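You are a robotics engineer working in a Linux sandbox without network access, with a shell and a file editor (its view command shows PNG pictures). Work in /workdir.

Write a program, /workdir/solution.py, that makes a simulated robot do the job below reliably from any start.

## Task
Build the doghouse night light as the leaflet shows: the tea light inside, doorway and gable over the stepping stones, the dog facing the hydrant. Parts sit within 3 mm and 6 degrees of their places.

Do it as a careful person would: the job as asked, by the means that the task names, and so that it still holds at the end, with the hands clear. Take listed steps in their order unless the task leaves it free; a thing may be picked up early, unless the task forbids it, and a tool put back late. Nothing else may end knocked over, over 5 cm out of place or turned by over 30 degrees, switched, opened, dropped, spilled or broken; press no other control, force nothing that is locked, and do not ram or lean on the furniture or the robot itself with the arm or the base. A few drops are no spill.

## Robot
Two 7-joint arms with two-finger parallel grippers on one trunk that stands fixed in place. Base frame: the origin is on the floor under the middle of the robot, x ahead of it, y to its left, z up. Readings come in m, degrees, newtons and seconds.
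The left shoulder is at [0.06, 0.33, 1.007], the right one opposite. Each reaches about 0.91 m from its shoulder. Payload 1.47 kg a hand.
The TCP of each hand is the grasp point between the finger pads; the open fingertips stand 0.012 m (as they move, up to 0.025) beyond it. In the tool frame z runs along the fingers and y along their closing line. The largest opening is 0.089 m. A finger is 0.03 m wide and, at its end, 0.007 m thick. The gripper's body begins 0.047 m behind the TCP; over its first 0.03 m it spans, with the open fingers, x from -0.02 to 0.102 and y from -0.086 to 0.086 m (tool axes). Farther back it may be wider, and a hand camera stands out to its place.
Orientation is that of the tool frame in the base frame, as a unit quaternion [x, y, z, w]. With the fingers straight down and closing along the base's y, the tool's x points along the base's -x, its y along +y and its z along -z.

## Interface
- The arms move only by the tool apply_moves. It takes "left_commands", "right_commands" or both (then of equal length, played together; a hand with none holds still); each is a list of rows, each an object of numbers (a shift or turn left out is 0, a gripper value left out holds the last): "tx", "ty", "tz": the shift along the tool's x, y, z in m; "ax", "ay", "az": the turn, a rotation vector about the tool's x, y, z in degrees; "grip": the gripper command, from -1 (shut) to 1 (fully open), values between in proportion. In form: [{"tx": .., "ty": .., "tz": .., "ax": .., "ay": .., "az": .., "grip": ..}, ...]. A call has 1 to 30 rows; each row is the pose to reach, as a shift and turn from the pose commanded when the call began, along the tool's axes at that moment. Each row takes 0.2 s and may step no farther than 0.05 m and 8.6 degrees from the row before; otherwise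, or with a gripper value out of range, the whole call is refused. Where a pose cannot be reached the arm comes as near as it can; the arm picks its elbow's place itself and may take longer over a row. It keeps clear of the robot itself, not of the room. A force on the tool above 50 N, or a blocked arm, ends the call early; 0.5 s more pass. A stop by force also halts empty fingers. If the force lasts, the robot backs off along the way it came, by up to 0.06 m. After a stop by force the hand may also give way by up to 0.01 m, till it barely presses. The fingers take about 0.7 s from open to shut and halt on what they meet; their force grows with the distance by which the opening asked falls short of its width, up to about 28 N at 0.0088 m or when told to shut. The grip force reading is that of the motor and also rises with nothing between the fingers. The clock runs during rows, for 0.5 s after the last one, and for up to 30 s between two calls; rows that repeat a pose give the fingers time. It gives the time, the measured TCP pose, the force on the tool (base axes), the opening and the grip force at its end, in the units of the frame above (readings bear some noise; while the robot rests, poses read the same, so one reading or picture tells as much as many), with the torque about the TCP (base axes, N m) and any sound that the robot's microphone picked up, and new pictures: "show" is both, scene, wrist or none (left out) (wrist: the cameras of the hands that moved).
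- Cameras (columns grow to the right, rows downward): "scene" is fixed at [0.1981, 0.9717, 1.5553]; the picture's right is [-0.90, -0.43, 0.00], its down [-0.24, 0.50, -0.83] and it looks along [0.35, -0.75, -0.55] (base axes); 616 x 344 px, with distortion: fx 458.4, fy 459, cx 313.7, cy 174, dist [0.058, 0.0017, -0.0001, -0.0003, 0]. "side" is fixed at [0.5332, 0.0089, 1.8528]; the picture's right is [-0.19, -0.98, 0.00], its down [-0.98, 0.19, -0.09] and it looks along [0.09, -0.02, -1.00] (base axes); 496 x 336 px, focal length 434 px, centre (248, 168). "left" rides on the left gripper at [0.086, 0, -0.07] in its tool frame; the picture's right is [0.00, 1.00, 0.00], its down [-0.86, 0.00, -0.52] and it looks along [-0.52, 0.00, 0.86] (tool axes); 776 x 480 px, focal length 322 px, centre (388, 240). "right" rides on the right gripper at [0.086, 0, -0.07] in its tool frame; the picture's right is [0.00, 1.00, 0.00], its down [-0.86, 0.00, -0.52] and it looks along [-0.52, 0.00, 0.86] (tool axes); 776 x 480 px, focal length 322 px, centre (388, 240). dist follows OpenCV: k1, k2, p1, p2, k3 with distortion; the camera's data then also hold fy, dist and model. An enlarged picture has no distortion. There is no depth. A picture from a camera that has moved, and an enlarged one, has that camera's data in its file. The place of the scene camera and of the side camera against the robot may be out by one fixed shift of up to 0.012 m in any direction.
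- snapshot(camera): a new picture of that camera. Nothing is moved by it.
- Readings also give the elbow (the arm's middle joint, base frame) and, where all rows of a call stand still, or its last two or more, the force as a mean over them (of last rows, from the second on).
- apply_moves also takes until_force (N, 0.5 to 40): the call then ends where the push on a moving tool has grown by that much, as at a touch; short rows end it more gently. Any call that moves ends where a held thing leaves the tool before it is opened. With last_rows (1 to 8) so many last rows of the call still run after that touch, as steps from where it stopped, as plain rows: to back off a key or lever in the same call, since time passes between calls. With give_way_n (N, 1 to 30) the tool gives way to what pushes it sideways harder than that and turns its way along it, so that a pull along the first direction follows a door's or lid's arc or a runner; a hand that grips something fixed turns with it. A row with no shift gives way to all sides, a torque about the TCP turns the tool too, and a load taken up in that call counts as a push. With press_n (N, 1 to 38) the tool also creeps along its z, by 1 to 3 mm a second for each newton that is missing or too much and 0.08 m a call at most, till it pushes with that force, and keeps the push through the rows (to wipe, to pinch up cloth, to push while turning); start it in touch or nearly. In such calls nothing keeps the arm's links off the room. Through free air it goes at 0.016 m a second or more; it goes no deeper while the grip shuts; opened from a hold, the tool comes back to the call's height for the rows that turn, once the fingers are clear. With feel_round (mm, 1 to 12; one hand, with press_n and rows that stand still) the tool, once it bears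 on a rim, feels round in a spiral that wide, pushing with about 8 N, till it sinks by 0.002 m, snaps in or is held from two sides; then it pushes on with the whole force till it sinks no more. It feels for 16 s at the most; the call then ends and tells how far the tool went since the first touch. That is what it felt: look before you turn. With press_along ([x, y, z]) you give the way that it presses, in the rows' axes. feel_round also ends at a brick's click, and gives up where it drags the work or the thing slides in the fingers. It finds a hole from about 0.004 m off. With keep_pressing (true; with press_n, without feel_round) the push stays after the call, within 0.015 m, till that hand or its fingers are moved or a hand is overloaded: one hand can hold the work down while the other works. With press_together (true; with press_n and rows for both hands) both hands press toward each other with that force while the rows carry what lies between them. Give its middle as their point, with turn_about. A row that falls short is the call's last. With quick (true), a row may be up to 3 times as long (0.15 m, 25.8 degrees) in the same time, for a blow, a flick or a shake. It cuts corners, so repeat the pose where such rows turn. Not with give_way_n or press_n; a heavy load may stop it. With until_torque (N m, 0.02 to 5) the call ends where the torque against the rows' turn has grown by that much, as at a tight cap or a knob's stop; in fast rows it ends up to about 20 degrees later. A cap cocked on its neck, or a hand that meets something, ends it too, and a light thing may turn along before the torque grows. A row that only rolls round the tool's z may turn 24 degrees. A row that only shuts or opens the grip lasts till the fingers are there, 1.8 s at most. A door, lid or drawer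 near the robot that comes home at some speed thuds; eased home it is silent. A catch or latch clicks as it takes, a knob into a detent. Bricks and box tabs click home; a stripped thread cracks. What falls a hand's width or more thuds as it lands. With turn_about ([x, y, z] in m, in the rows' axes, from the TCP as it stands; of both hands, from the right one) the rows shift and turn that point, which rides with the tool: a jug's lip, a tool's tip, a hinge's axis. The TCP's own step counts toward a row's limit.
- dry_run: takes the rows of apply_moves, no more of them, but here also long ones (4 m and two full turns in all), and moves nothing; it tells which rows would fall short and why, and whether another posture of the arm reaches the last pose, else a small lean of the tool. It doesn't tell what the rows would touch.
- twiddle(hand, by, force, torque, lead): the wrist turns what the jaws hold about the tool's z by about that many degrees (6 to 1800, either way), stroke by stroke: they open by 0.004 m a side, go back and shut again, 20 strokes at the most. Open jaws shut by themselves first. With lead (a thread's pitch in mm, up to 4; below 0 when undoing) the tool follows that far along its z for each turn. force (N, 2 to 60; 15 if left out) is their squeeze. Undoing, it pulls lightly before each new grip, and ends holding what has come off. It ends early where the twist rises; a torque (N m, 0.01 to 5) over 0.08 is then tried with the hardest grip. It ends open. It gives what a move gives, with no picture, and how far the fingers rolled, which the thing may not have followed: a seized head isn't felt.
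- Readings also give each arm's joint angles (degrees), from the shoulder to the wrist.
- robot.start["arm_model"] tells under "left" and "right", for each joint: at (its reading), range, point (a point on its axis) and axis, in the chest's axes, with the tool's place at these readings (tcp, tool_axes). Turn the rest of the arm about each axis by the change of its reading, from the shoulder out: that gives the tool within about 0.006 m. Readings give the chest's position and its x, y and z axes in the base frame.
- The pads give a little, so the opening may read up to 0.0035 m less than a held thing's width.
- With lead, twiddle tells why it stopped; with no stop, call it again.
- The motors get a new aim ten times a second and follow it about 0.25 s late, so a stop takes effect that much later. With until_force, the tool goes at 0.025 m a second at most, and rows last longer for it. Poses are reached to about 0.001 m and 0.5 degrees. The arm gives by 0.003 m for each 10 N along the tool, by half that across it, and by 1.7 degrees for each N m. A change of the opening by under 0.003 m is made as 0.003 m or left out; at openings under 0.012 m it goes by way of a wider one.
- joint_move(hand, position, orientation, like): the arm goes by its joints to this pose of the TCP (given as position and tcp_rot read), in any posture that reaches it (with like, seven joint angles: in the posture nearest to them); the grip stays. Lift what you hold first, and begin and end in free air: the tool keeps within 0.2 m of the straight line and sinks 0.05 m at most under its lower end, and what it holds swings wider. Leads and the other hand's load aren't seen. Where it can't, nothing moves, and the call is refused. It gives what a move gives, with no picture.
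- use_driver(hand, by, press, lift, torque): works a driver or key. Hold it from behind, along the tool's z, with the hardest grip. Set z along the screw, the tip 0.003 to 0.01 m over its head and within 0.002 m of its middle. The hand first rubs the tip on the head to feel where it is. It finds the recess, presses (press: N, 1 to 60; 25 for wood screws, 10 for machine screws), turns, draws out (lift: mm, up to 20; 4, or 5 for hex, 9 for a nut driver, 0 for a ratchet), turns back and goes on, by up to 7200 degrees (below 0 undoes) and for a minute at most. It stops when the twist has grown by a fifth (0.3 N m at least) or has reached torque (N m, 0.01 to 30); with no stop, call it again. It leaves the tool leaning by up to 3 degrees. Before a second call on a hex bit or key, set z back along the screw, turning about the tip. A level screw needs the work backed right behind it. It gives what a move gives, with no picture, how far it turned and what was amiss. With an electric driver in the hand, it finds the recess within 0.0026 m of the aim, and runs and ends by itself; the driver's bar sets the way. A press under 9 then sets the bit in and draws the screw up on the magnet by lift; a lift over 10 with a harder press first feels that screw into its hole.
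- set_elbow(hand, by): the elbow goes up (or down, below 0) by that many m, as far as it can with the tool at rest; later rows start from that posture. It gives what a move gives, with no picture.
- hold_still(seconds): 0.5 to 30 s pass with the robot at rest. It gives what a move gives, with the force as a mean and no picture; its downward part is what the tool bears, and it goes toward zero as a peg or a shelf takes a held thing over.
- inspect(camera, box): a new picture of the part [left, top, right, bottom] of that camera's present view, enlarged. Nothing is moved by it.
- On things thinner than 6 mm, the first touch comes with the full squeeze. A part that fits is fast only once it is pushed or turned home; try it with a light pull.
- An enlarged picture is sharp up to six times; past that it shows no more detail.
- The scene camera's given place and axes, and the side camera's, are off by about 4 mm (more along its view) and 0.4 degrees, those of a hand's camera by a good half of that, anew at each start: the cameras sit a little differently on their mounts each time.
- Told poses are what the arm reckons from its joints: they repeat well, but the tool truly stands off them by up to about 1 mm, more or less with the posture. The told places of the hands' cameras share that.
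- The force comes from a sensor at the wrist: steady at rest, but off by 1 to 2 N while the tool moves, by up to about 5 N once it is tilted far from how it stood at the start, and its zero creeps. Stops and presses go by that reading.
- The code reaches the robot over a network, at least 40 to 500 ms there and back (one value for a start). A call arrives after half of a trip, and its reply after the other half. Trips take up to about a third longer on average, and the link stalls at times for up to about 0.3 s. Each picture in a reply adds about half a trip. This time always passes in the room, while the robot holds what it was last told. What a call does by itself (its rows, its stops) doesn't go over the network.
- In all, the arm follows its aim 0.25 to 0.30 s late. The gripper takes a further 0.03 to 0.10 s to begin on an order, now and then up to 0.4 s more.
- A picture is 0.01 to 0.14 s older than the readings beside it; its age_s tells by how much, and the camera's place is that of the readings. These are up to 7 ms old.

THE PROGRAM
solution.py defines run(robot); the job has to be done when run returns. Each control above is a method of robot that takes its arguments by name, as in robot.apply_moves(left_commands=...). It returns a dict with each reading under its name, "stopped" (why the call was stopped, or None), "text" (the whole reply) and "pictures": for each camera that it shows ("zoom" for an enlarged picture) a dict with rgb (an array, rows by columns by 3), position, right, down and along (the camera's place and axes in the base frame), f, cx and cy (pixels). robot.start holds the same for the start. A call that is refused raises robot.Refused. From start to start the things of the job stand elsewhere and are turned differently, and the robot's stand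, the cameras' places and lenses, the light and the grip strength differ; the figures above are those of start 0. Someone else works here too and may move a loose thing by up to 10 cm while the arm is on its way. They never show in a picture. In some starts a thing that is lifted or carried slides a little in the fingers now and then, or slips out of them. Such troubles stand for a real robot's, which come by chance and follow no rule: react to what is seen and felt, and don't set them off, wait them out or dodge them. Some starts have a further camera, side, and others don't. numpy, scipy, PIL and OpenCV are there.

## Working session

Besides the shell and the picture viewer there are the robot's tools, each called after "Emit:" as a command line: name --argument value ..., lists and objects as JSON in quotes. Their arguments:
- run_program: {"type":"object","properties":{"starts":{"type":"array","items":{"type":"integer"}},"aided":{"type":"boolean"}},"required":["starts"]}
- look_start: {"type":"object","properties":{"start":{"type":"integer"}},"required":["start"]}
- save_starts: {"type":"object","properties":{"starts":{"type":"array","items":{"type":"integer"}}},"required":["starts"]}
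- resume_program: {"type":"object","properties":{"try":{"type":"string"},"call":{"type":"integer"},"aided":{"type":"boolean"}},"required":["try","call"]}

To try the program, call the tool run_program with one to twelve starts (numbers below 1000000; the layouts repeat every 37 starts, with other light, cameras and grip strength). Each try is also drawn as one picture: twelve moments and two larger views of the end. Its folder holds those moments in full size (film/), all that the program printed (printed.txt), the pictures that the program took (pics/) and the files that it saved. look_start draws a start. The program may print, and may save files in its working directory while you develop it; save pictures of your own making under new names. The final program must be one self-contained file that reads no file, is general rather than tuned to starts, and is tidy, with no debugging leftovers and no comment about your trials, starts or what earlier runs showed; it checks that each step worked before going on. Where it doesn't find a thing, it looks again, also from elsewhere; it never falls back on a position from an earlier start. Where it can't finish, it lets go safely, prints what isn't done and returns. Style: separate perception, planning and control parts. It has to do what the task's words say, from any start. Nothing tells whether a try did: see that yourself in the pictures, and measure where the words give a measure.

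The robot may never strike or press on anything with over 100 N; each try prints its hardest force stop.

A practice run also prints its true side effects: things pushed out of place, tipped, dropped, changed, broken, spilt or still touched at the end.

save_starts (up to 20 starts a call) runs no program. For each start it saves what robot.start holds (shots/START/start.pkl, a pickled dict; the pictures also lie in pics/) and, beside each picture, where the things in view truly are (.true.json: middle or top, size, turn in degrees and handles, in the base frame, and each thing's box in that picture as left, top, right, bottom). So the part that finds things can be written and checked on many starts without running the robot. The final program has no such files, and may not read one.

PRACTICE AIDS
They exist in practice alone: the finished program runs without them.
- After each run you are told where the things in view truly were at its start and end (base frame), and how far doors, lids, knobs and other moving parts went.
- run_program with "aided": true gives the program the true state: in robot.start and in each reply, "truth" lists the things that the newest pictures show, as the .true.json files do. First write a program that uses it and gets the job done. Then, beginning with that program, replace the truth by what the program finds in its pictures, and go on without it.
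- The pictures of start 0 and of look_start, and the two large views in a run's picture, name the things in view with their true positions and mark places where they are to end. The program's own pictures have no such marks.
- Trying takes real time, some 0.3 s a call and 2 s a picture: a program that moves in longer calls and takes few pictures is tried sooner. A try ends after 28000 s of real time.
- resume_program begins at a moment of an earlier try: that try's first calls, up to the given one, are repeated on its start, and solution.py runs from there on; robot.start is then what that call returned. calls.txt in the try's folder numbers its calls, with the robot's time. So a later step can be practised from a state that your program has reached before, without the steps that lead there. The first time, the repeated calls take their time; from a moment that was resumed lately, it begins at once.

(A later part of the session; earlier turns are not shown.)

```bash
cd /workdir && cat src/f_robot.py src/g_motion.py src/z_dev.py
```

```text
# ======================================================================
# The robot's own shape and kinematics
# ======================================================================

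MAX_OPENING = 88.5 * MM
CAMERA_IN_TOOL = pose((0.086, 0, -0.07)) @ turn(Y, -31.18) @ turn(Z, 90)


def fingertip(opening):
    """How far the fingertips stand beyond the TCP: they swing on links 55 mm long."""
    return np.sqrt((55 * MM) ** 2 - (opening / 2 - 8 * MM) ** 2) - 29.5 * MM


def finger_pieces(opening_mm, swell=0.0):
    w, tip = opening_mm / 2, fingertip(opening_mm * MM) / MM
    pivot = tip - 45.5
    knee = [np.interp(w, (2, 11, 22, 44.4), v) for v in ((56, 64, 73, 87), (-39, -43, -49, -67))]
    face = [(s * (x + swell), z + swell) for s in (1, -1) for x, z in ((13, tip), (15, tip - 2), (15, tip - 43))]
    link = [(w + 19, pivot + 2), (w + 36, pivot - 11), knee, (50, -85), (w + 10, pivot - 8)]
    finger = [slab(face, (w - swell / 3, w + 7.5 + swell)),
              box(9 + swell, (w + 7, w + 14 + swell), (tip - 43, tip - 7 + swell)),
              np.vstack([box(15 + swell, (w + 1.5, w + 19 + swell), (pivot - 6, pivot + 7 + swell)),
                         box(14, (12, 27), (-76, -75))]),
              np.array([(x, y, z) for y, z in link for x in (-8 - swell, 8 + swell)])]
    return [(piece * (1, s, 1), "mat") for s in (1, -1) for piece in finger]


@functools.lru_cache(maxsize=None)
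def _hand_shape(opening_mm, as_screen):
    if as_screen:
        return Shape(finger_pieces(opening_mm, swell=1.5), spacing=20.0)
    casing = [np.vstack([box(24, 50, (-48, -46)), box(38, 50, (-150, -120))]),
              box((-60, -30), 18, (-119, -77)), box(40, (-54, 40), (-182, -150)),
              lathe((45, -290), (42, -182), corners=8),
              carry(turn(Y, -31.18), box(14, 14, (-27, 1))) + (86, 0, -70),
              np.vstack([box((36, 38), 6, (-126, -112)), box((84, 90), 6, (-92, -84))])]
    return Shape(finger_pieces(opening_mm) + [(piece, "mat") for piece in casing], spacing=5.0)


def hand_shape(opening, as_screen=False):
    """The gripper at an opening; as a screen, only its fingers, a little too large."""
    return _hand_shape(int(round(np.clip(opening, 0, MAX_OPENING) / MM)), as_screen)


class Chain:
    """Kinematics of one arm, for many postures at a time."""

    def __init__(self, model, chest):
        self.rest = np.radians(model["at"])
        self.limits = np.radians(model["range"])
        self.points = carry(chest, np.array(model["point"]))
        self.axes = unit(np.array(model["axis"]) @ chest[:3, :3].T)
        axes = Rotation.from_matrix(np.array(model["tool_axes"]).T).as_matrix()
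        self.tool = chest @ pose(model["tcp"], axes)
        self.shoulder = self.points[0]

    def forward(self, q):
        """Tool poses, and a point on each joint's axis and that axis."""
        n = len(q)
        R, t = np.tile(np.eye(3), (n, 1, 1)), np.zeros((n, 3))
        points, axes = np.empty((n, 7, 3)), np.empty((n, 7, 3))
        for j in range(7):
            points[:, j], axes[:, j] = R @ self.points[j] + t, R @ self.axes[j]
            K = np.cross(np.eye(3), self.axes[j])
            a = (q[:, j] - self.rest[j])[:, None, None]
            R = R @ (np.eye(3) + np.sin(a) * K + (1 - np.cos(a)) * (K @ K))
            t = points[:, j] - R @ self.points[j]
        T = np.tile(np.eye(4), (n, 1, 1))
        T[:, :3, :3], T[:, :3, 3] = R @ self.tool[:3, :3], R @ self.tool[:3, 3] + t
        return T, points, axes

    def reach_left(self, targets):
        """By how much tool poses lie within the reach of the stretched arm, at the most."""
        return 0.725 - np.linalg.norm(targets[:, :3, 3] - 0.247 * targets[:, :3, 2] - self.shoulder, axis=1)

    def solve(self, targets, near=None):
        """Postures for an array of tool poses, elbow up or near a given one, and which are met."""
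        targets = np.asarray(targets)
        q = self._guess(targets) if near is None else np.tile(near, (len(targets), 1))
        met = np.zeros(len(q), bool)
        busy = np.flatnonzero(self.reach_left(targets) > 0)
        for _ in range(30):
            if not len(busy):
                break
            step, error = self._descend(q[busy], targets[busy], relax=near is None)
            q[busy] += step
            q[:, :6] = np.clip(q[:, :6], self.limits[:6, 0] + 0.1, self.limits[:6, 1] - 0.1)
            q[:, 3] = np.maximum(q[:, 3], np.radians(30))
            met[busy] = error < 0.7 * MM
            busy = busy[(error > 0.05 * MM) | (np.abs(step).max(1) > 0.01)]
        if near is None:
            q[:, 6] = (q[:, 6] + np.pi) % (2 * np.pi) - np.pi
        return q, met & (np.abs(q[:, 6]) < self.limits[6, 1] - (0.2 if near is None else 0.03))

    def spheres(self, q):
        """Centres (for each posture) and radii of spheres that cover the arm and the hand."""
        T, points, axes = self.forward(q)
        elbow, wrist, flange = points[:, 3], points[:, 4], points[:, 6]
        forearm = axes[:, 4] * np.sum((elbow - wrist) * axes[:, 4], 1, keepdims=True)
        cover = [(points[:, 0] + k * (elbow - points[:, 0]), 0.075) for k in (0, 0.33, 0.67, 1)]
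        cover += [(wrist + k * forearm, 0.06) for k in (0.8, 0.6, 0.4, 0.2)]
        cover += [(wrist, 0.075), (flange - 0.09 * T[:, :3, 2], 0.06), (flange - 0.03 * T[:, :3, 2], 0.06)]
        cover += [(T[:, :3, 3] + T[:, :3, :3] @ p, r) for p, r in (
            ((0, 0, -0.11), 0.065), ((0, 0.04, -0.055), 0.05), ((0, -0.04, -0.055), 0.05),
            ((0, 0.03, 0), 0.035), ((0, -0.03, 0), 0.035), ((0.088, 0, -0.082), 0.028))]
        return np.stack([c for c, _ in cover], 1), np.array([r for _, r in cover])

    def _guess(self, targets):
        reach = targets[:, :3, 3] - 0.2 * targets[:, :3, 2] - self.shoulder
        q = np.tile(np.radians([0.0, 15, 0, 105, 0, 60, 0]), (len(targets), 1))
        q[:, 0] = np.arctan2(reach[:, 1], reach[:, 0]) * np.sign(self.axes[0, 2])
        T, _, axes = self.forward(q)
        swing = np.cross(T[:, :3, 2], targets[:, :3, 2])
        swing = unit(swing) * np.arccos(np.clip(np.sum(T[:, :3, 2] * targets[:, :3, 2], 1), -1, 1))[:, None]
        wanted = Rotation.from_rotvec(-swing).apply(targets[:, :3, 0].copy())
        q[:, 6] = np.arctan2(np.sum(np.cross(T[:, :3, 0], wanted) * axes[:, 6], 1),
                             np.sum(T[:, :3, 0] * wanted, 1))
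        return q

    def _descend(self, q, targets, relax):
        T, points, axes = self.forward(q)
        spin = rotvec(targets[:, :3, :3] @ T[:, :3, :3].transpose(0, 2, 1))
        error = np.hstack([targets[:, :3, 3] - T[:, :3, 3], 0.3 * spin])
        J = np.concatenate([np.cross(axes, T[:, None, :3, 3] - points), 0.3 * axes], 2)
        drift = np.zeros_like(q)
        if relax:
            drift[:, 2] = -0.5 * q[:, 2]
        rest = error - np.einsum("nj,njk->nk", drift, J)
        gram = J.transpose(0, 2, 1) @ J + 1e-4 * np.eye(6)
        step = drift + (J @ np.linalg.solve(gram, rest[..., None]))[..., 0]
        step *= np.minimum(1, 0.4 / np.maximum(np.abs(step).max(1, keepdims=True), 1e-9))
        return step, np.linalg.norm(error, axis=1)


# ======================================================================
# Planning: clearance, paths and viewpoints
# ======================================================================

LINK_SPHERES = 9
SAFE_HEIGHT = PLATE_HEIGHT + 50 * MM


def pokes(a, b, margin):
    """Whether an edge or a corner of body a comes within margin of body b."""
    return b.touches(carry(a.T, a.shape.probes), margin).any()


def collides(body, obstacles, margin):
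    """Whether a body comes within margin of any of the obstacles."""
    if not obstacles:
        return False
    reach = body.distance(np.array([o.middle for o in obstacles])) - margin
    near = [o for o, r in zip(obstacles, reach) if r < o.shape.radius]
    return any(pokes(body, o, margin) or pokes(o, body, margin) for o in near)


def arms_clear(arm, q, other_q, margin):
    """For each posture of an arm, whether it clears all these postures of the other arm."""
    centres, radii = arm.chain.spheres(q)
    theirs, their_radii = arm.partner.chain.spheres(other_q)
    apart = np.linalg.norm(centres[:, :, None, None] - theirs, axis=-1) - their_radii - radii[:, None, None]
    return apart.min((1, 2, 3)) > margin


def off_stand(arm, q):
    """For each posture, whether the hand clears the arm's own column and the robot's stand."""
    hand = arm.chain.spheres(q)[0][:, LINK_SPHERES - 1:]
    off_column = np.linalg.norm(hand[..., :2] - arm.chain.shoulder[:2], axis=-1).min(1) > 0.17
    return off_column & ((hand[..., 0] > 0.27) | (hand[..., 2] > 0.88)).all(1)


def links_clear(arm, q, obstacles):
    """For each posture, whether the arm's links clear the room."""
    centres, radii = arm.chain.spheres(q)
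    centres, radii = centres[:, 3:LINK_SPHERES], radii[3:LINK_SPHERES]
    room = np.min([o.distance(centres.reshape(-1, 3)) for o in obstacles], 0)
    return (room.reshape(len(q), -1) > radii + 0.005).all(1) & off_stand(arm, q)


def hand_clear(arm, T, obstacles, margin, floor=0.0):
    """Whether the hand and its load, with the tool at T, keep off the obstacles and above a height."""
    bodies = [Body(hand_shape(arm.opening), T)] + ([Body(arm.load.shape, T @ arm.grasp)] if arm.load else [])
    return not any(body.bottom < floor or collides(body, obstacles, margin) for body in bodies)


def joint_line(arm, q0, q1):
    """Postures between two, so close that the hand sweeps about a centimetre from one to the next."""
    coarse = arm.chain.spheres(np.linspace(q0, q1, 9))[0]
    sweep = np.linalg.norm(np.diff(coarse, axis=0), axis=2).max(1).sum()
    return np.linspace(q0, q1, int(sweep / 0.012) + 2)


def raised_postures(arm, T, q):
    """Postures that hold the tool above T, drawn back where the arm's reach asks for it."""
    back = unit((arm.chain.shoulder - T[:3, 3]) * (1, 1, 0))
    found = []
    for height in (0.03, 0.06, 0.11, 0.19):
        options, met = arm.chain.solve([moved(T, height * (Z + k * back)) for k in (0, 0.3, 0.7)], near=q)
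        found += list(options[met][:1])
    return found


def travel_cost(q0, q1):
    """Roughly the seconds that a move between postures takes."""
    return np.linalg.norm((np.asarray(q1) - q0) * (2.2, 2.2, 1.0, 1.8, 1.3, 1.3, 1.4), axis=-1)


def plan_path(arm, goal, goal_q, obstacles):
    """Postures from the present one to goal_q, or None. Away from its ends the hand keeps high and wide."""
    ups, downs = raised_postures(arm, arm.T, arm.q), raised_postures(arm, goal, goal_q)
    drawn_in = [np.r_[q[0], arm.home_q[1:]] for q in (arm.q, goal_q)]
    routes = [[arm.q, *up, *via, *down, goal_q] for via in ([], [arm.home_q], drawn_in[:1], drawn_in[1:], drawn_in)
              for up in [[]] + [[q] for q in ups] for down in [[]] + [[q] for q in downs]]
    routes.sort(key=lambda route: sum(travel_cost(a, b) + 0.2 for a, b in zip(route, route[1:])))
    ends = arm.chain.spheres(np.array([arm.q, goal_q]))[0][:, LINK_SPHERES:, :2]
    other_q = arm.partner.q[None]
    apart = min(0.025, 0.9 * max(m for m in np.arange(-0.1, 0.03, 0.005)
                                 if m < -0.09 or arms_clear(arm, arm.q[None], other_q, m)[0]))
    legs = {}

    def is_clear(q):
        if not (arms_clear(arm, q, other_q, apart) & links_clear(arm, q, obstacles)).all():
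            return False
        hand = arm.chain.spheres(q)[0][:, None, LINK_SPHERES:, :2]
        aside = np.linalg.norm(hand - ends, axis=3).max(2).min(1)
        margins = np.minimum(0.3 * aside - MM, 0.02)
        floors = SAFE_HEIGHT + np.minimum(aside - 0.11, 0)
        return all(hand_clear(arm, T, obstacles, margin, floor)
                   for T, margin, floor in zip(arm.chain.forward(q)[0], margins, floors))

    def leg(a, b):
        if (id(a), id(b)) not in legs:
            q = joint_line(arm, a, b)[1:]
            legs[id(a), id(b)] = q if is_clear(q) else None
        return legs[id(a), id(b)]

    for route in routes:
        if all(leg(a, b) is not None for a, b in zip(route, route[1:])):
            return np.vstack([leg(a, b) for a, b in zip(route, route[1:])])
    return None


def strain(q):
    """How awkward postures are: near a straight wrist, a straight or folded elbow, or a joint's end."""
    q = np.degrees(q)
    over = [25 - q[:, 5], np.abs(q[:, 4]) - 55, np.abs(q[:, 6]) - 125, 48 - q[:, 3], q[:, 3] - 155]
    return np.maximum(over, 0).sum(0) / 10


@dataclass
class Outlook:
    """A wish for a picture: of these points, from about this far and steep, from another side than before.

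    axis: a line along which it is best to look, if there is one.
    """
    points: np.ndarray
    distance: float
    elevations: tuple
    earlier_eyes: list = field(default_factory=list)
    axis: np.ndarray = None

    def merits(self, eyes, occluders):
        """For each place of a camera: how many of the points it sees, and from how new a side."""
        target = self.points.mean(0)
        rays = unit(target - eyes)
        hidden = [np.any([body.hides(eye, self.points) for body in occluders], 0).mean() for eye in eyes]
        merit = (1 - np.array(hidden)) ** 1.5 + 0.01
        for eye in self.earlier_eyes:
            merit *= 1.01 - np.exp(-np.sum(np.cross(rays, unit(target - eye)) ** 2, 1) / 0.35)
        return merit if self.axis is None else merit * (0.25 + np.abs(rays @ self.axis))

    def framing(self, cameras):
        """For each pose of a camera: the worth of its distance, and the share of points beside the fingers."""
        local = (self.points - cameras[:, None, :3, 3]) @ cameras[:, :3, :3]
        across, down = np.moveaxis(local[..., :2] / np.maximum(local[..., 2:], 1e-3), -1, 0)
        framed = ((np.abs(across) < 1.1) & (down > -0.7) & (down < 0.16)).mean(1)
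        scale = np.linalg.norm(local.mean(1), axis=1) / self.distance
        return np.interp(scale, (0.6, 0.8, 1.0, 1.25, 1.55, 2.2), (0, 0.9, 1.0, 0.88, 0.7, 0)) * framed ** 2

    def viewpoints(self, arms, occluders):
        """Arms, tool poses and postures from which the picture can be taken, best first."""
        target = self.points.mean(0)
        rays = np.array([direction(a, e) for e in self.elevations for a in range(0, 360, 20)])
        merit = self.merits(target - self.distance * rays, occluders)
        top = merit.max()
        right = unit(np.cross(rays, Z))
        upright = np.array([pose(target, np.column_stack([r, np.cross(a, r), a])) for r, a in zip(right, rays)])
        aims = np.array([shift(z=-scale * self.distance) @ turn(Z, roll) @ turn(X, -lift)
                         for scale in (0.8, 1.0, 1.25, 1.55) for roll in range(0, 360, 45) for lift in (4, 16, 27)])
        cameras = (upright[:, None] @ aims).reshape(-1, 4, 4)
        worth = np.repeat(merit, len(aims)) * self.framing(cameras) / top
        keep = np.argsort(-worth)[:3500]
        tools, options = cameras[keep] @ inverse(CAMERA_IN_TOOL), []
        for arm in arms:
            q, met = arm.chain.solve(tools)
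            score = worth[keep] - 0.04 * (travel_cost(arm.q, q) + strain(q))
            options += [(score[i], arm, tools[i], q[i]) for i in np.flatnonzero(met & (q[:, 5] > 0.1))]
            eye = arm.camera[None, :3, 3]
            if angle_between(target - eye[0], -Z) > 82 - max(self.elevations):
                stay = self.merits(eye, occluders) * self.framing(arm.camera[None]) / top
                options.append((stay[0] + 0.03, arm, arm.T, arm.q))
        return [option[1:] for option in sorted(options, key=lambda option: -option[0]) if option[0] > -0.1]


# ---------------------------------------------------------------- dev hooks
import pickle, time, traceback
np.set_printoptions(precision=2, suppress=True, linewidth=200)
DEV = dict(calls=[], log=[], t=0.0, npic=0, out='', replay=False, drawn=0)
def log(*a):
    line = f"[{len(DEV['calls'])} {DEV['t']:.0f}s] " + ' '.join(str(x) for x in a); DEV['log'].append(line)
    if DEV['replay']: print(line, flush=True)
class Recorder:
    def __init__(self, robot):
        self._r = robot; self.start = robot.start; self.Refused = robot.Refused
    def __getattr__(self, name):
        def call(**kw):
            try: r = getattr(self._r, name)(**kw)
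            except self.Refused as e:
                DEV['calls'].append((name, kw, dict(refused=str(e)))); log('REFUSED', name, e); raise
            rec = {k: v for k, v in r.items() if k not in ('pictures', 'text', 'truth')}
            rec['pictures'] = {k: dict(p, rgb=None) for k, p in (r.get('pictures') or {}).items()}; DEV['npic'] += len(rec['pictures'])
            if r.get('truth'): DEV.setdefault('truth', []).append((len(DEV['calls']), r['truth']))
            DEV['calls'].append((name, kw, rec)); DEV['t'] = r.get('time_s', DEV['t']); DEV['last'] = r
            return r
        return call
def wrap(cls, name, after=None, before=None):
    f = getattr(cls, name)
    def g(self, *a, **k):
        pre = before(self, *a, **k) if before else None
        t = time.process_time(); r = f(self, *a, **k)
        if after: after(self, r, pre, time.process_time() - t, *a, **k)
        return r
    setattr(cls, name, g)
def tw(v): return f"({' '.join(f'{x*1e3:.2f}' for x in v[:3])} | {' '.join(f'{x:.2f}' for x in np.degrees(v[3:]))})"
def kit(sc, p): return np.round(carry(inverse(sc.tray.T), p) * 1e3).astype(int).tolist()
def keep(tag, sc, views, bodies): pass
def _cu(self, v, pre, dt, *a, **k):
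    v.info = dict(n=DEV['npic'] - 1, call=len(DEV['calls']), f=v.f, cx=v.centre[0] + .5, cy=v.centre[1] + .5, side=self.side, tool=self.told, opening=self.opening, q=self.q, mount=self.mount)
wrap(Arm, 'close_up', _cu)
def snapper(name):
    def before(sc, views, *a):
        def enc(x):
            if isinstance(x, Part): return ('part', sc.parts.index(x))
            if isinstance(x, Seat): return ('seat', (sc.seats + sc.racks).index(x)) if x in sc.seats + sc.racks else ('place', sc.parts.index(sc.held), x.local)
            if isinstance(x, list): return ('list', [enc(y) for y in x])
            if isinstance(x, np.ndarray) and x.size > 100: return ('points', x.min(0), x.max(0))
            return ('raw', x if isinstance(x, np.ndarray) else None)
        def scr(b):
            k = next((k for k in SHAPES if SHAPES[k] is b.shape), None); return (k, b.T)
        DEV.setdefault('snaps', []).append(dict(tag=name, call=len(DEV['calls']), args=[enc(x) for x in a], plate=sc.plate.T, tray=sc.tray.T, leaflet=sc.leaflet.T if len(sc.leaflet.shape.colours) == 2 else None,
            parts=[(p.T, p.studied, p.last_seen) for p in sc.parts], held=sc.held and sc.parts.index(sc.held), built={sc.seats.index(s): sc.parts.index(p) for s, p in sc.built.items()},
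            views=[dict(v.info, T=v.T, told=v.told, cast=v.cast, screens=[scr(b) for b in v.screens]) for v in views]))
    wrap(Scene, name, None, before)
SHAPES = {}
_hs = _hand_shape
def _hand_shape(*k): SHAPES[k] = _hs(*k); return SHAPES[k]
def _cmd(self, r, pre, dt, rows, **o):
    f = np.array(DEV['last'].get(self.side + '_ft_force', (0, 0, 0)))
    if r or np.linalg.norm(f) > 3 or 'grip' in rows[0]: log('   cmd', self.side, len(rows), o, 'grip' in rows[0] and f'open {self.opening*1e3:.1f} gf {DEV["last"].get(self.side+"_grip_force")}', 'F', f, r and r[:150])
wrap(Arm, 'command', _cmd)
def _sweep(self, r, pre, dt, postures, goal):
    d, a = gap(self.T, goal); dq = np.degrees(np.abs(self.q - postures[-1])).max()
    if d > 1.5 * MM or a > 0.7 or dq > 25: log(f'   sweep {self.side} off {d*1e3:.1f}mm {a:.1f}deg dq {dq:.0f}', np.degrees(self.q).round())
wrap(Arm, 'sweep', _sweep)
wrap(Crew, 'park', lambda self, r, pre, dt, arm: r and log('   park', arm.side))
wrap(Crew, 'aim', lambda self, r, pre, dt, o, *a, **k: (r is None or dt > 4) and log(f'   aim {r and r.side} {dt:.1f}s'))
wrap(Scene, 'calibrate', lambda self, r, pre, dt, views: log('calibrate', {h: (tw(v[0]), v[1]) for h, v in r.items()}, 'plate', self.plate.T[:3, 3] * 1e3, 'tray', tw(twist_between(self.plate.T, self.tray.T)), 'leaflet', self.leaflet.shape.radius.round(3), 'missing', [p.kind.name for p in self.parts if p.T is None and p.kind in dict(RACKED)]))
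def _search(self, r, pre, dt, views, points, parts):
    log(f'search {dt:.0f}s', [(p.kind.name, p.T is not None and (kit(self, p.middle), round(angle_between(p.T[:3, 2], Z)), round(self.credit(views, p), 2))) for p in parts]); keep('search', self, views, [p for p in parts if p.T is not None])
wrap(Scene, 'search_all', _search)
def _study(self, r, pre, dt, views, part, *a):
    log('study', part.kind.name, len(views), 'LOST' if part.T is None else f'{kit(self, part.middle)} tilt {angle_between(part.T[:3,2],Z):.0f} moved {np.linalg.norm(part.middle-carry(pre,part.shape.middle))*1e3:.1f} {Seat(part.kind,Body(None,pre),np.eye(4),0).misfit(part.T)[1]:.0f}deg credit {self.credit(views, part):.2f}')
    keep('study', self, views, [Body(part.shape, pre if part.T is None else part.T)])
wrap(Scene, 'study', _study, lambda self, views, part: part.T)
def _review(self, r, pre, dt, views, parts, *a):
    if len(parts) < 6 or r: log('  review', [(p.kind.name, 'GONE' if p.T is None else tw(twist_between(T, p.T)) + f' {credit(self.evidence(views,p),p,self.obstacles(p),3):.2f}') for p, T in zip(parts, pre) if len(parts) < 6 or p.T is None], 'cam', tw(twist_between(views[0].told, views[0].T)))
    keep('review', self, views[:3], [Body(p.shape, T if p.T is None else p.T) for p, T in zip(parts, pre)])
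wrap(Scene, 'review', _review, lambda self, views, parts, *a: [p.T for p in parts])
def _held(self, r, pre, dt, views, cameras, tool, seat):
    log('  held', r, 'd', tw(twist_between(pre, self.held.T)), f'credit {self.credit(views, self.held):.2f}', 'cams', [tw(twist_between(v.told, v.T)) for v in views], f'{dt:.1f}s')
    keep('held', self, views, [self.held, *self.anchors()])
wrap(Scene, 'locate_held', _held, lambda self, *a: self.held.T)
def off_seat(seat, T): return min((twist_between(seat.T @ S, T) for S in seat.kind.symmetries), key=lambda t: np.linalg.norm(t[3:]))
def _seated(self, r, pre, dt, views, part, seat):
    log('  seated', r, 'arm said', tw(off_seat(seat, pre)), 'seen', tw(off_seat(seat, part.T)), f'credit {self.credit(views, part):.2f}'); keep('seated', self, views, [part, *self.anchors()])
wrap(Scene, 'check_seated', _seated, lambda self, views, part, seat: part.T)
def _take(self, t):
    DEV['takes'] = DEV.get('takes', 0) + 1
    log(f"TAKE {t.part.kind.name} {t.arm.side} at {kit(self.scene, t.part.middle)} w{t.grip.width*1e3:.0f} lean {angle_between((t.part.T@t.grip.tool)[:3,2],-Z):.0f}/{angle_between((t.seat.T@t.symmetry@t.grip.tool)[:3,2],-Z):.0f} cost {t.cost:.1f} skew {gap(t.grip.tool, t.taking)[1]:.0f} ->", 'seat' if t.seat in self.scene.seats else 'rack' if t.seat.depth else 'mat', kit(self.scene, t.seat.T[:3, 3]))
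wrap(Builder, 'take', None, _take)
wrap(Builder, 'recover', None, lambda self: log('RECOVER'))
def _audit(self, r, pre, dt, views):
    gone = [(s.kind.name, kit(self, s.T[:3, 3])) for s in pre if s not in self.built]
    log('AUDIT', len(views), 'of', len(pre), 'unbuilt', gone, f'{dt:.1f}s')
wrap(Scene, 'audit', _audit, lambda self, views: dict(self.built))
wrap(Scene, 'follow_plate', lambda self, r, pre, dt, *a: r and log('PLATE MOVED', tw(twist_between(pre, self.plate.T))), lambda self, *a: self.plate.T)
wrap(Arm, 'raise_elbow', lambda self, r, pre, dt: np.abs(pre - self.q).max() > 0.01 and log('   elbow', self.side, np.degrees(pre).round(), '->', np.degrees(self.q).round()), lambda self: self.q)
wrap(Arm, 'unfold', lambda self, r, pre, dt: log('   unfold', self.side, r, np.degrees(pre).round()), lambda self: self.q)
wrap(Builder, 'set_down', None, lambda self, arm: log('SET DOWN', arm.load.kind.name))
wrap(Scene, 'confirm', lambda self, r, pre, dt, view, part: r and log('  confirm', part.kind.name, tw(twist_between(pre, part.T))), lambda self, view, part: part.T)
_nt = next_transfer
def next_transfer(scene, arms, seat):
    t = time.process_time(); r = _nt(scene, arms, seat); t = time.process_time() - t
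    if t > 8 or r is None:
        log(f'   plan {t:.0f}s', r is not None)
        if r is None: DEV.setdefault('snaps', []).append(dict(tag='plan', call=len(DEV['calls']), args=[], plate=scene.plate.T, tray=scene.tray.T, leaflet=scene.leaflet.T if len(scene.leaflet.shape.colours) == 2 else None, parts=[(p.T, p.studied, p.last_seen) for p in scene.parts], held=None, built={scene.seats.index(s): scene.parts.index(p) for s, p in scene.built.items()}, views=[], clutter=[(c.shape.corners, c.T) for c in scene.clutter]))
    return r
for _n in ('audit', 'calibrate', 'search_all', 'study', 'review', 'locate_held', 'check_seated'): snapper(_n)
_init = Trouble.__init__
def _trouble(self, *a): _init(self, *a); log('TROUBLE', *a)
Trouble.__init__ = _trouble
_run = run
def run(robot):
    try: _run(Recorder(robot))
    except Exception: log(traceback.format_exc()); print(traceback.format_exc()[-600:])
    if not DEV['replay']:
        open('log.txt', 'w').write('\n'.join(DEV['log']) + '\n')
        start = dict(robot.start, pictures={k: dict(p, rgb=None) for k, p in robot.start['pictures'].items()})
        pickle.dump(dict(start=start, calls=DEV['calls'], truth=DEV.get('truth'), snaps=DEV.get('snaps')), open('rec.pkl', 'wb'))
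        print(f"robot time {DEV['t']:.0f}s, {len(DEV['calls'])} calls")
```

```bash
cd /workdir && for s in 17 26 27 32 20; do echo == $s; ls -la runs/017_start$s | head -12; tail -3 runs/017_start$s/calls.txt 2>/dev/null | cut -c1-200; cat runs/017_start$s/printed.txt 2>/dev/null | tail -5; done; df -h /workdir /tmp; du -sh runs; free -m
```

```text
== 17
total 156
drwxr-xr-x  4 agent agent   4096 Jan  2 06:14 .
drwxr-xr-x 60 agent agent   4096 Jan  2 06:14 ..
drwxr-xr-x  2 agent agent   4096 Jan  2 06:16 .link
drwxr-xr-x  2 agent agent   4096 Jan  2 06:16 pics
-rw-r--r--  1 agent agent      0 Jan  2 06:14 printed.txt
-rw-r--r--  1 agent agent 142127 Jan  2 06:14 solution.py
== 26
total 156
drwxr-xr-x  4 agent agent   4096 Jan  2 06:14 .
drwxr-xr-x 60 agent agent   4096 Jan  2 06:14 ..
drwxr-xr-x  2 agent agent   4096 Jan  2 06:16 .link
drwxr-xr-x  2 agent agent   4096 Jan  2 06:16 pics
-rw-r--r--  1 agent agent      0 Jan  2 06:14 printed.txt
-rw-r--r--  1 agent agent 142127 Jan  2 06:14 solution.py
== 27
total 156
drwxr-xr-x  4 agent agent   4096 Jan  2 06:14 .
drwxr-xr-x 60 agent agent   4096 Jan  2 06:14 ..
drwxr-xr-x  2 agent agent   4096 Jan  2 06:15 .link
drwxr-xr-x  2 agent agent   4096 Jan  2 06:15 pics
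-rw-r--r--  1 agent agent      0 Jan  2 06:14 printed.txt
-rw-r--r--  1 agent agent 142127 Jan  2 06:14 solution.py
== 32
total 156
drwxr-xr-x  4 agent agent   4096 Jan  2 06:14 .
drwxr-xr-x 60 agent agent   4096 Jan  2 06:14 ..
drwxr-xr-x  2 agent agent   4096 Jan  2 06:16 .link
drwxr-xr-x  2 agent agent   4096 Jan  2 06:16 pics
-rw-r--r--  1 agent agent      0 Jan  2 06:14 printed.txt
-rw-r--r--  1 agent agent 142127 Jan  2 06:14 solution.py
== 20
total 2852
drwxr-xr-x  4 agent agent    4096 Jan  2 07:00 .
drwxr-xr-x 60 agent agent    4096 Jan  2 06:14 ..
-rw-r--r--  1 agent agent   11259 Jan  1  1970 calls.txt
drwxr-xr-x  2 agent agent    4096 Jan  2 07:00 film
-rw-r--r--  1 agent agent 1701110 Jan  1  1970 film.png
-rw-r--r--  1 agent agent   27250 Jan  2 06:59 log.txt
drwxr-xr-x  2 agent agent   12288 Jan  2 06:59 pics
-rw-r--r--  1 agent agent     172 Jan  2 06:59 printed.txt
-rw-r--r--  1 agent agent 1000377 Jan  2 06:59 rec.pkl
-rw-r--r--  1 agent agent  142127 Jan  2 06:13 solution.py
493 1519.3 s inspect
494 1528.8 s apply_moves
495 1534.3 s apply_moves
Setback: the jaws did not close on it
Setback: the jaws did not close on it
Setback: no roof can be brought to its place
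The doghouse is built.
robot time 1534s, 495 calls
Filesystem      Size  Used Avail Use% Mounted on
/dev/vda        252G  6.2G   76G   8% /
/dev/vda        252G  6.2G   76G   8% /
4.4G	runs
               total        used        free      shared  buff/cache   available
Mem:            3984         269        3777          13         124        3715
Swap:              0           0           0
```

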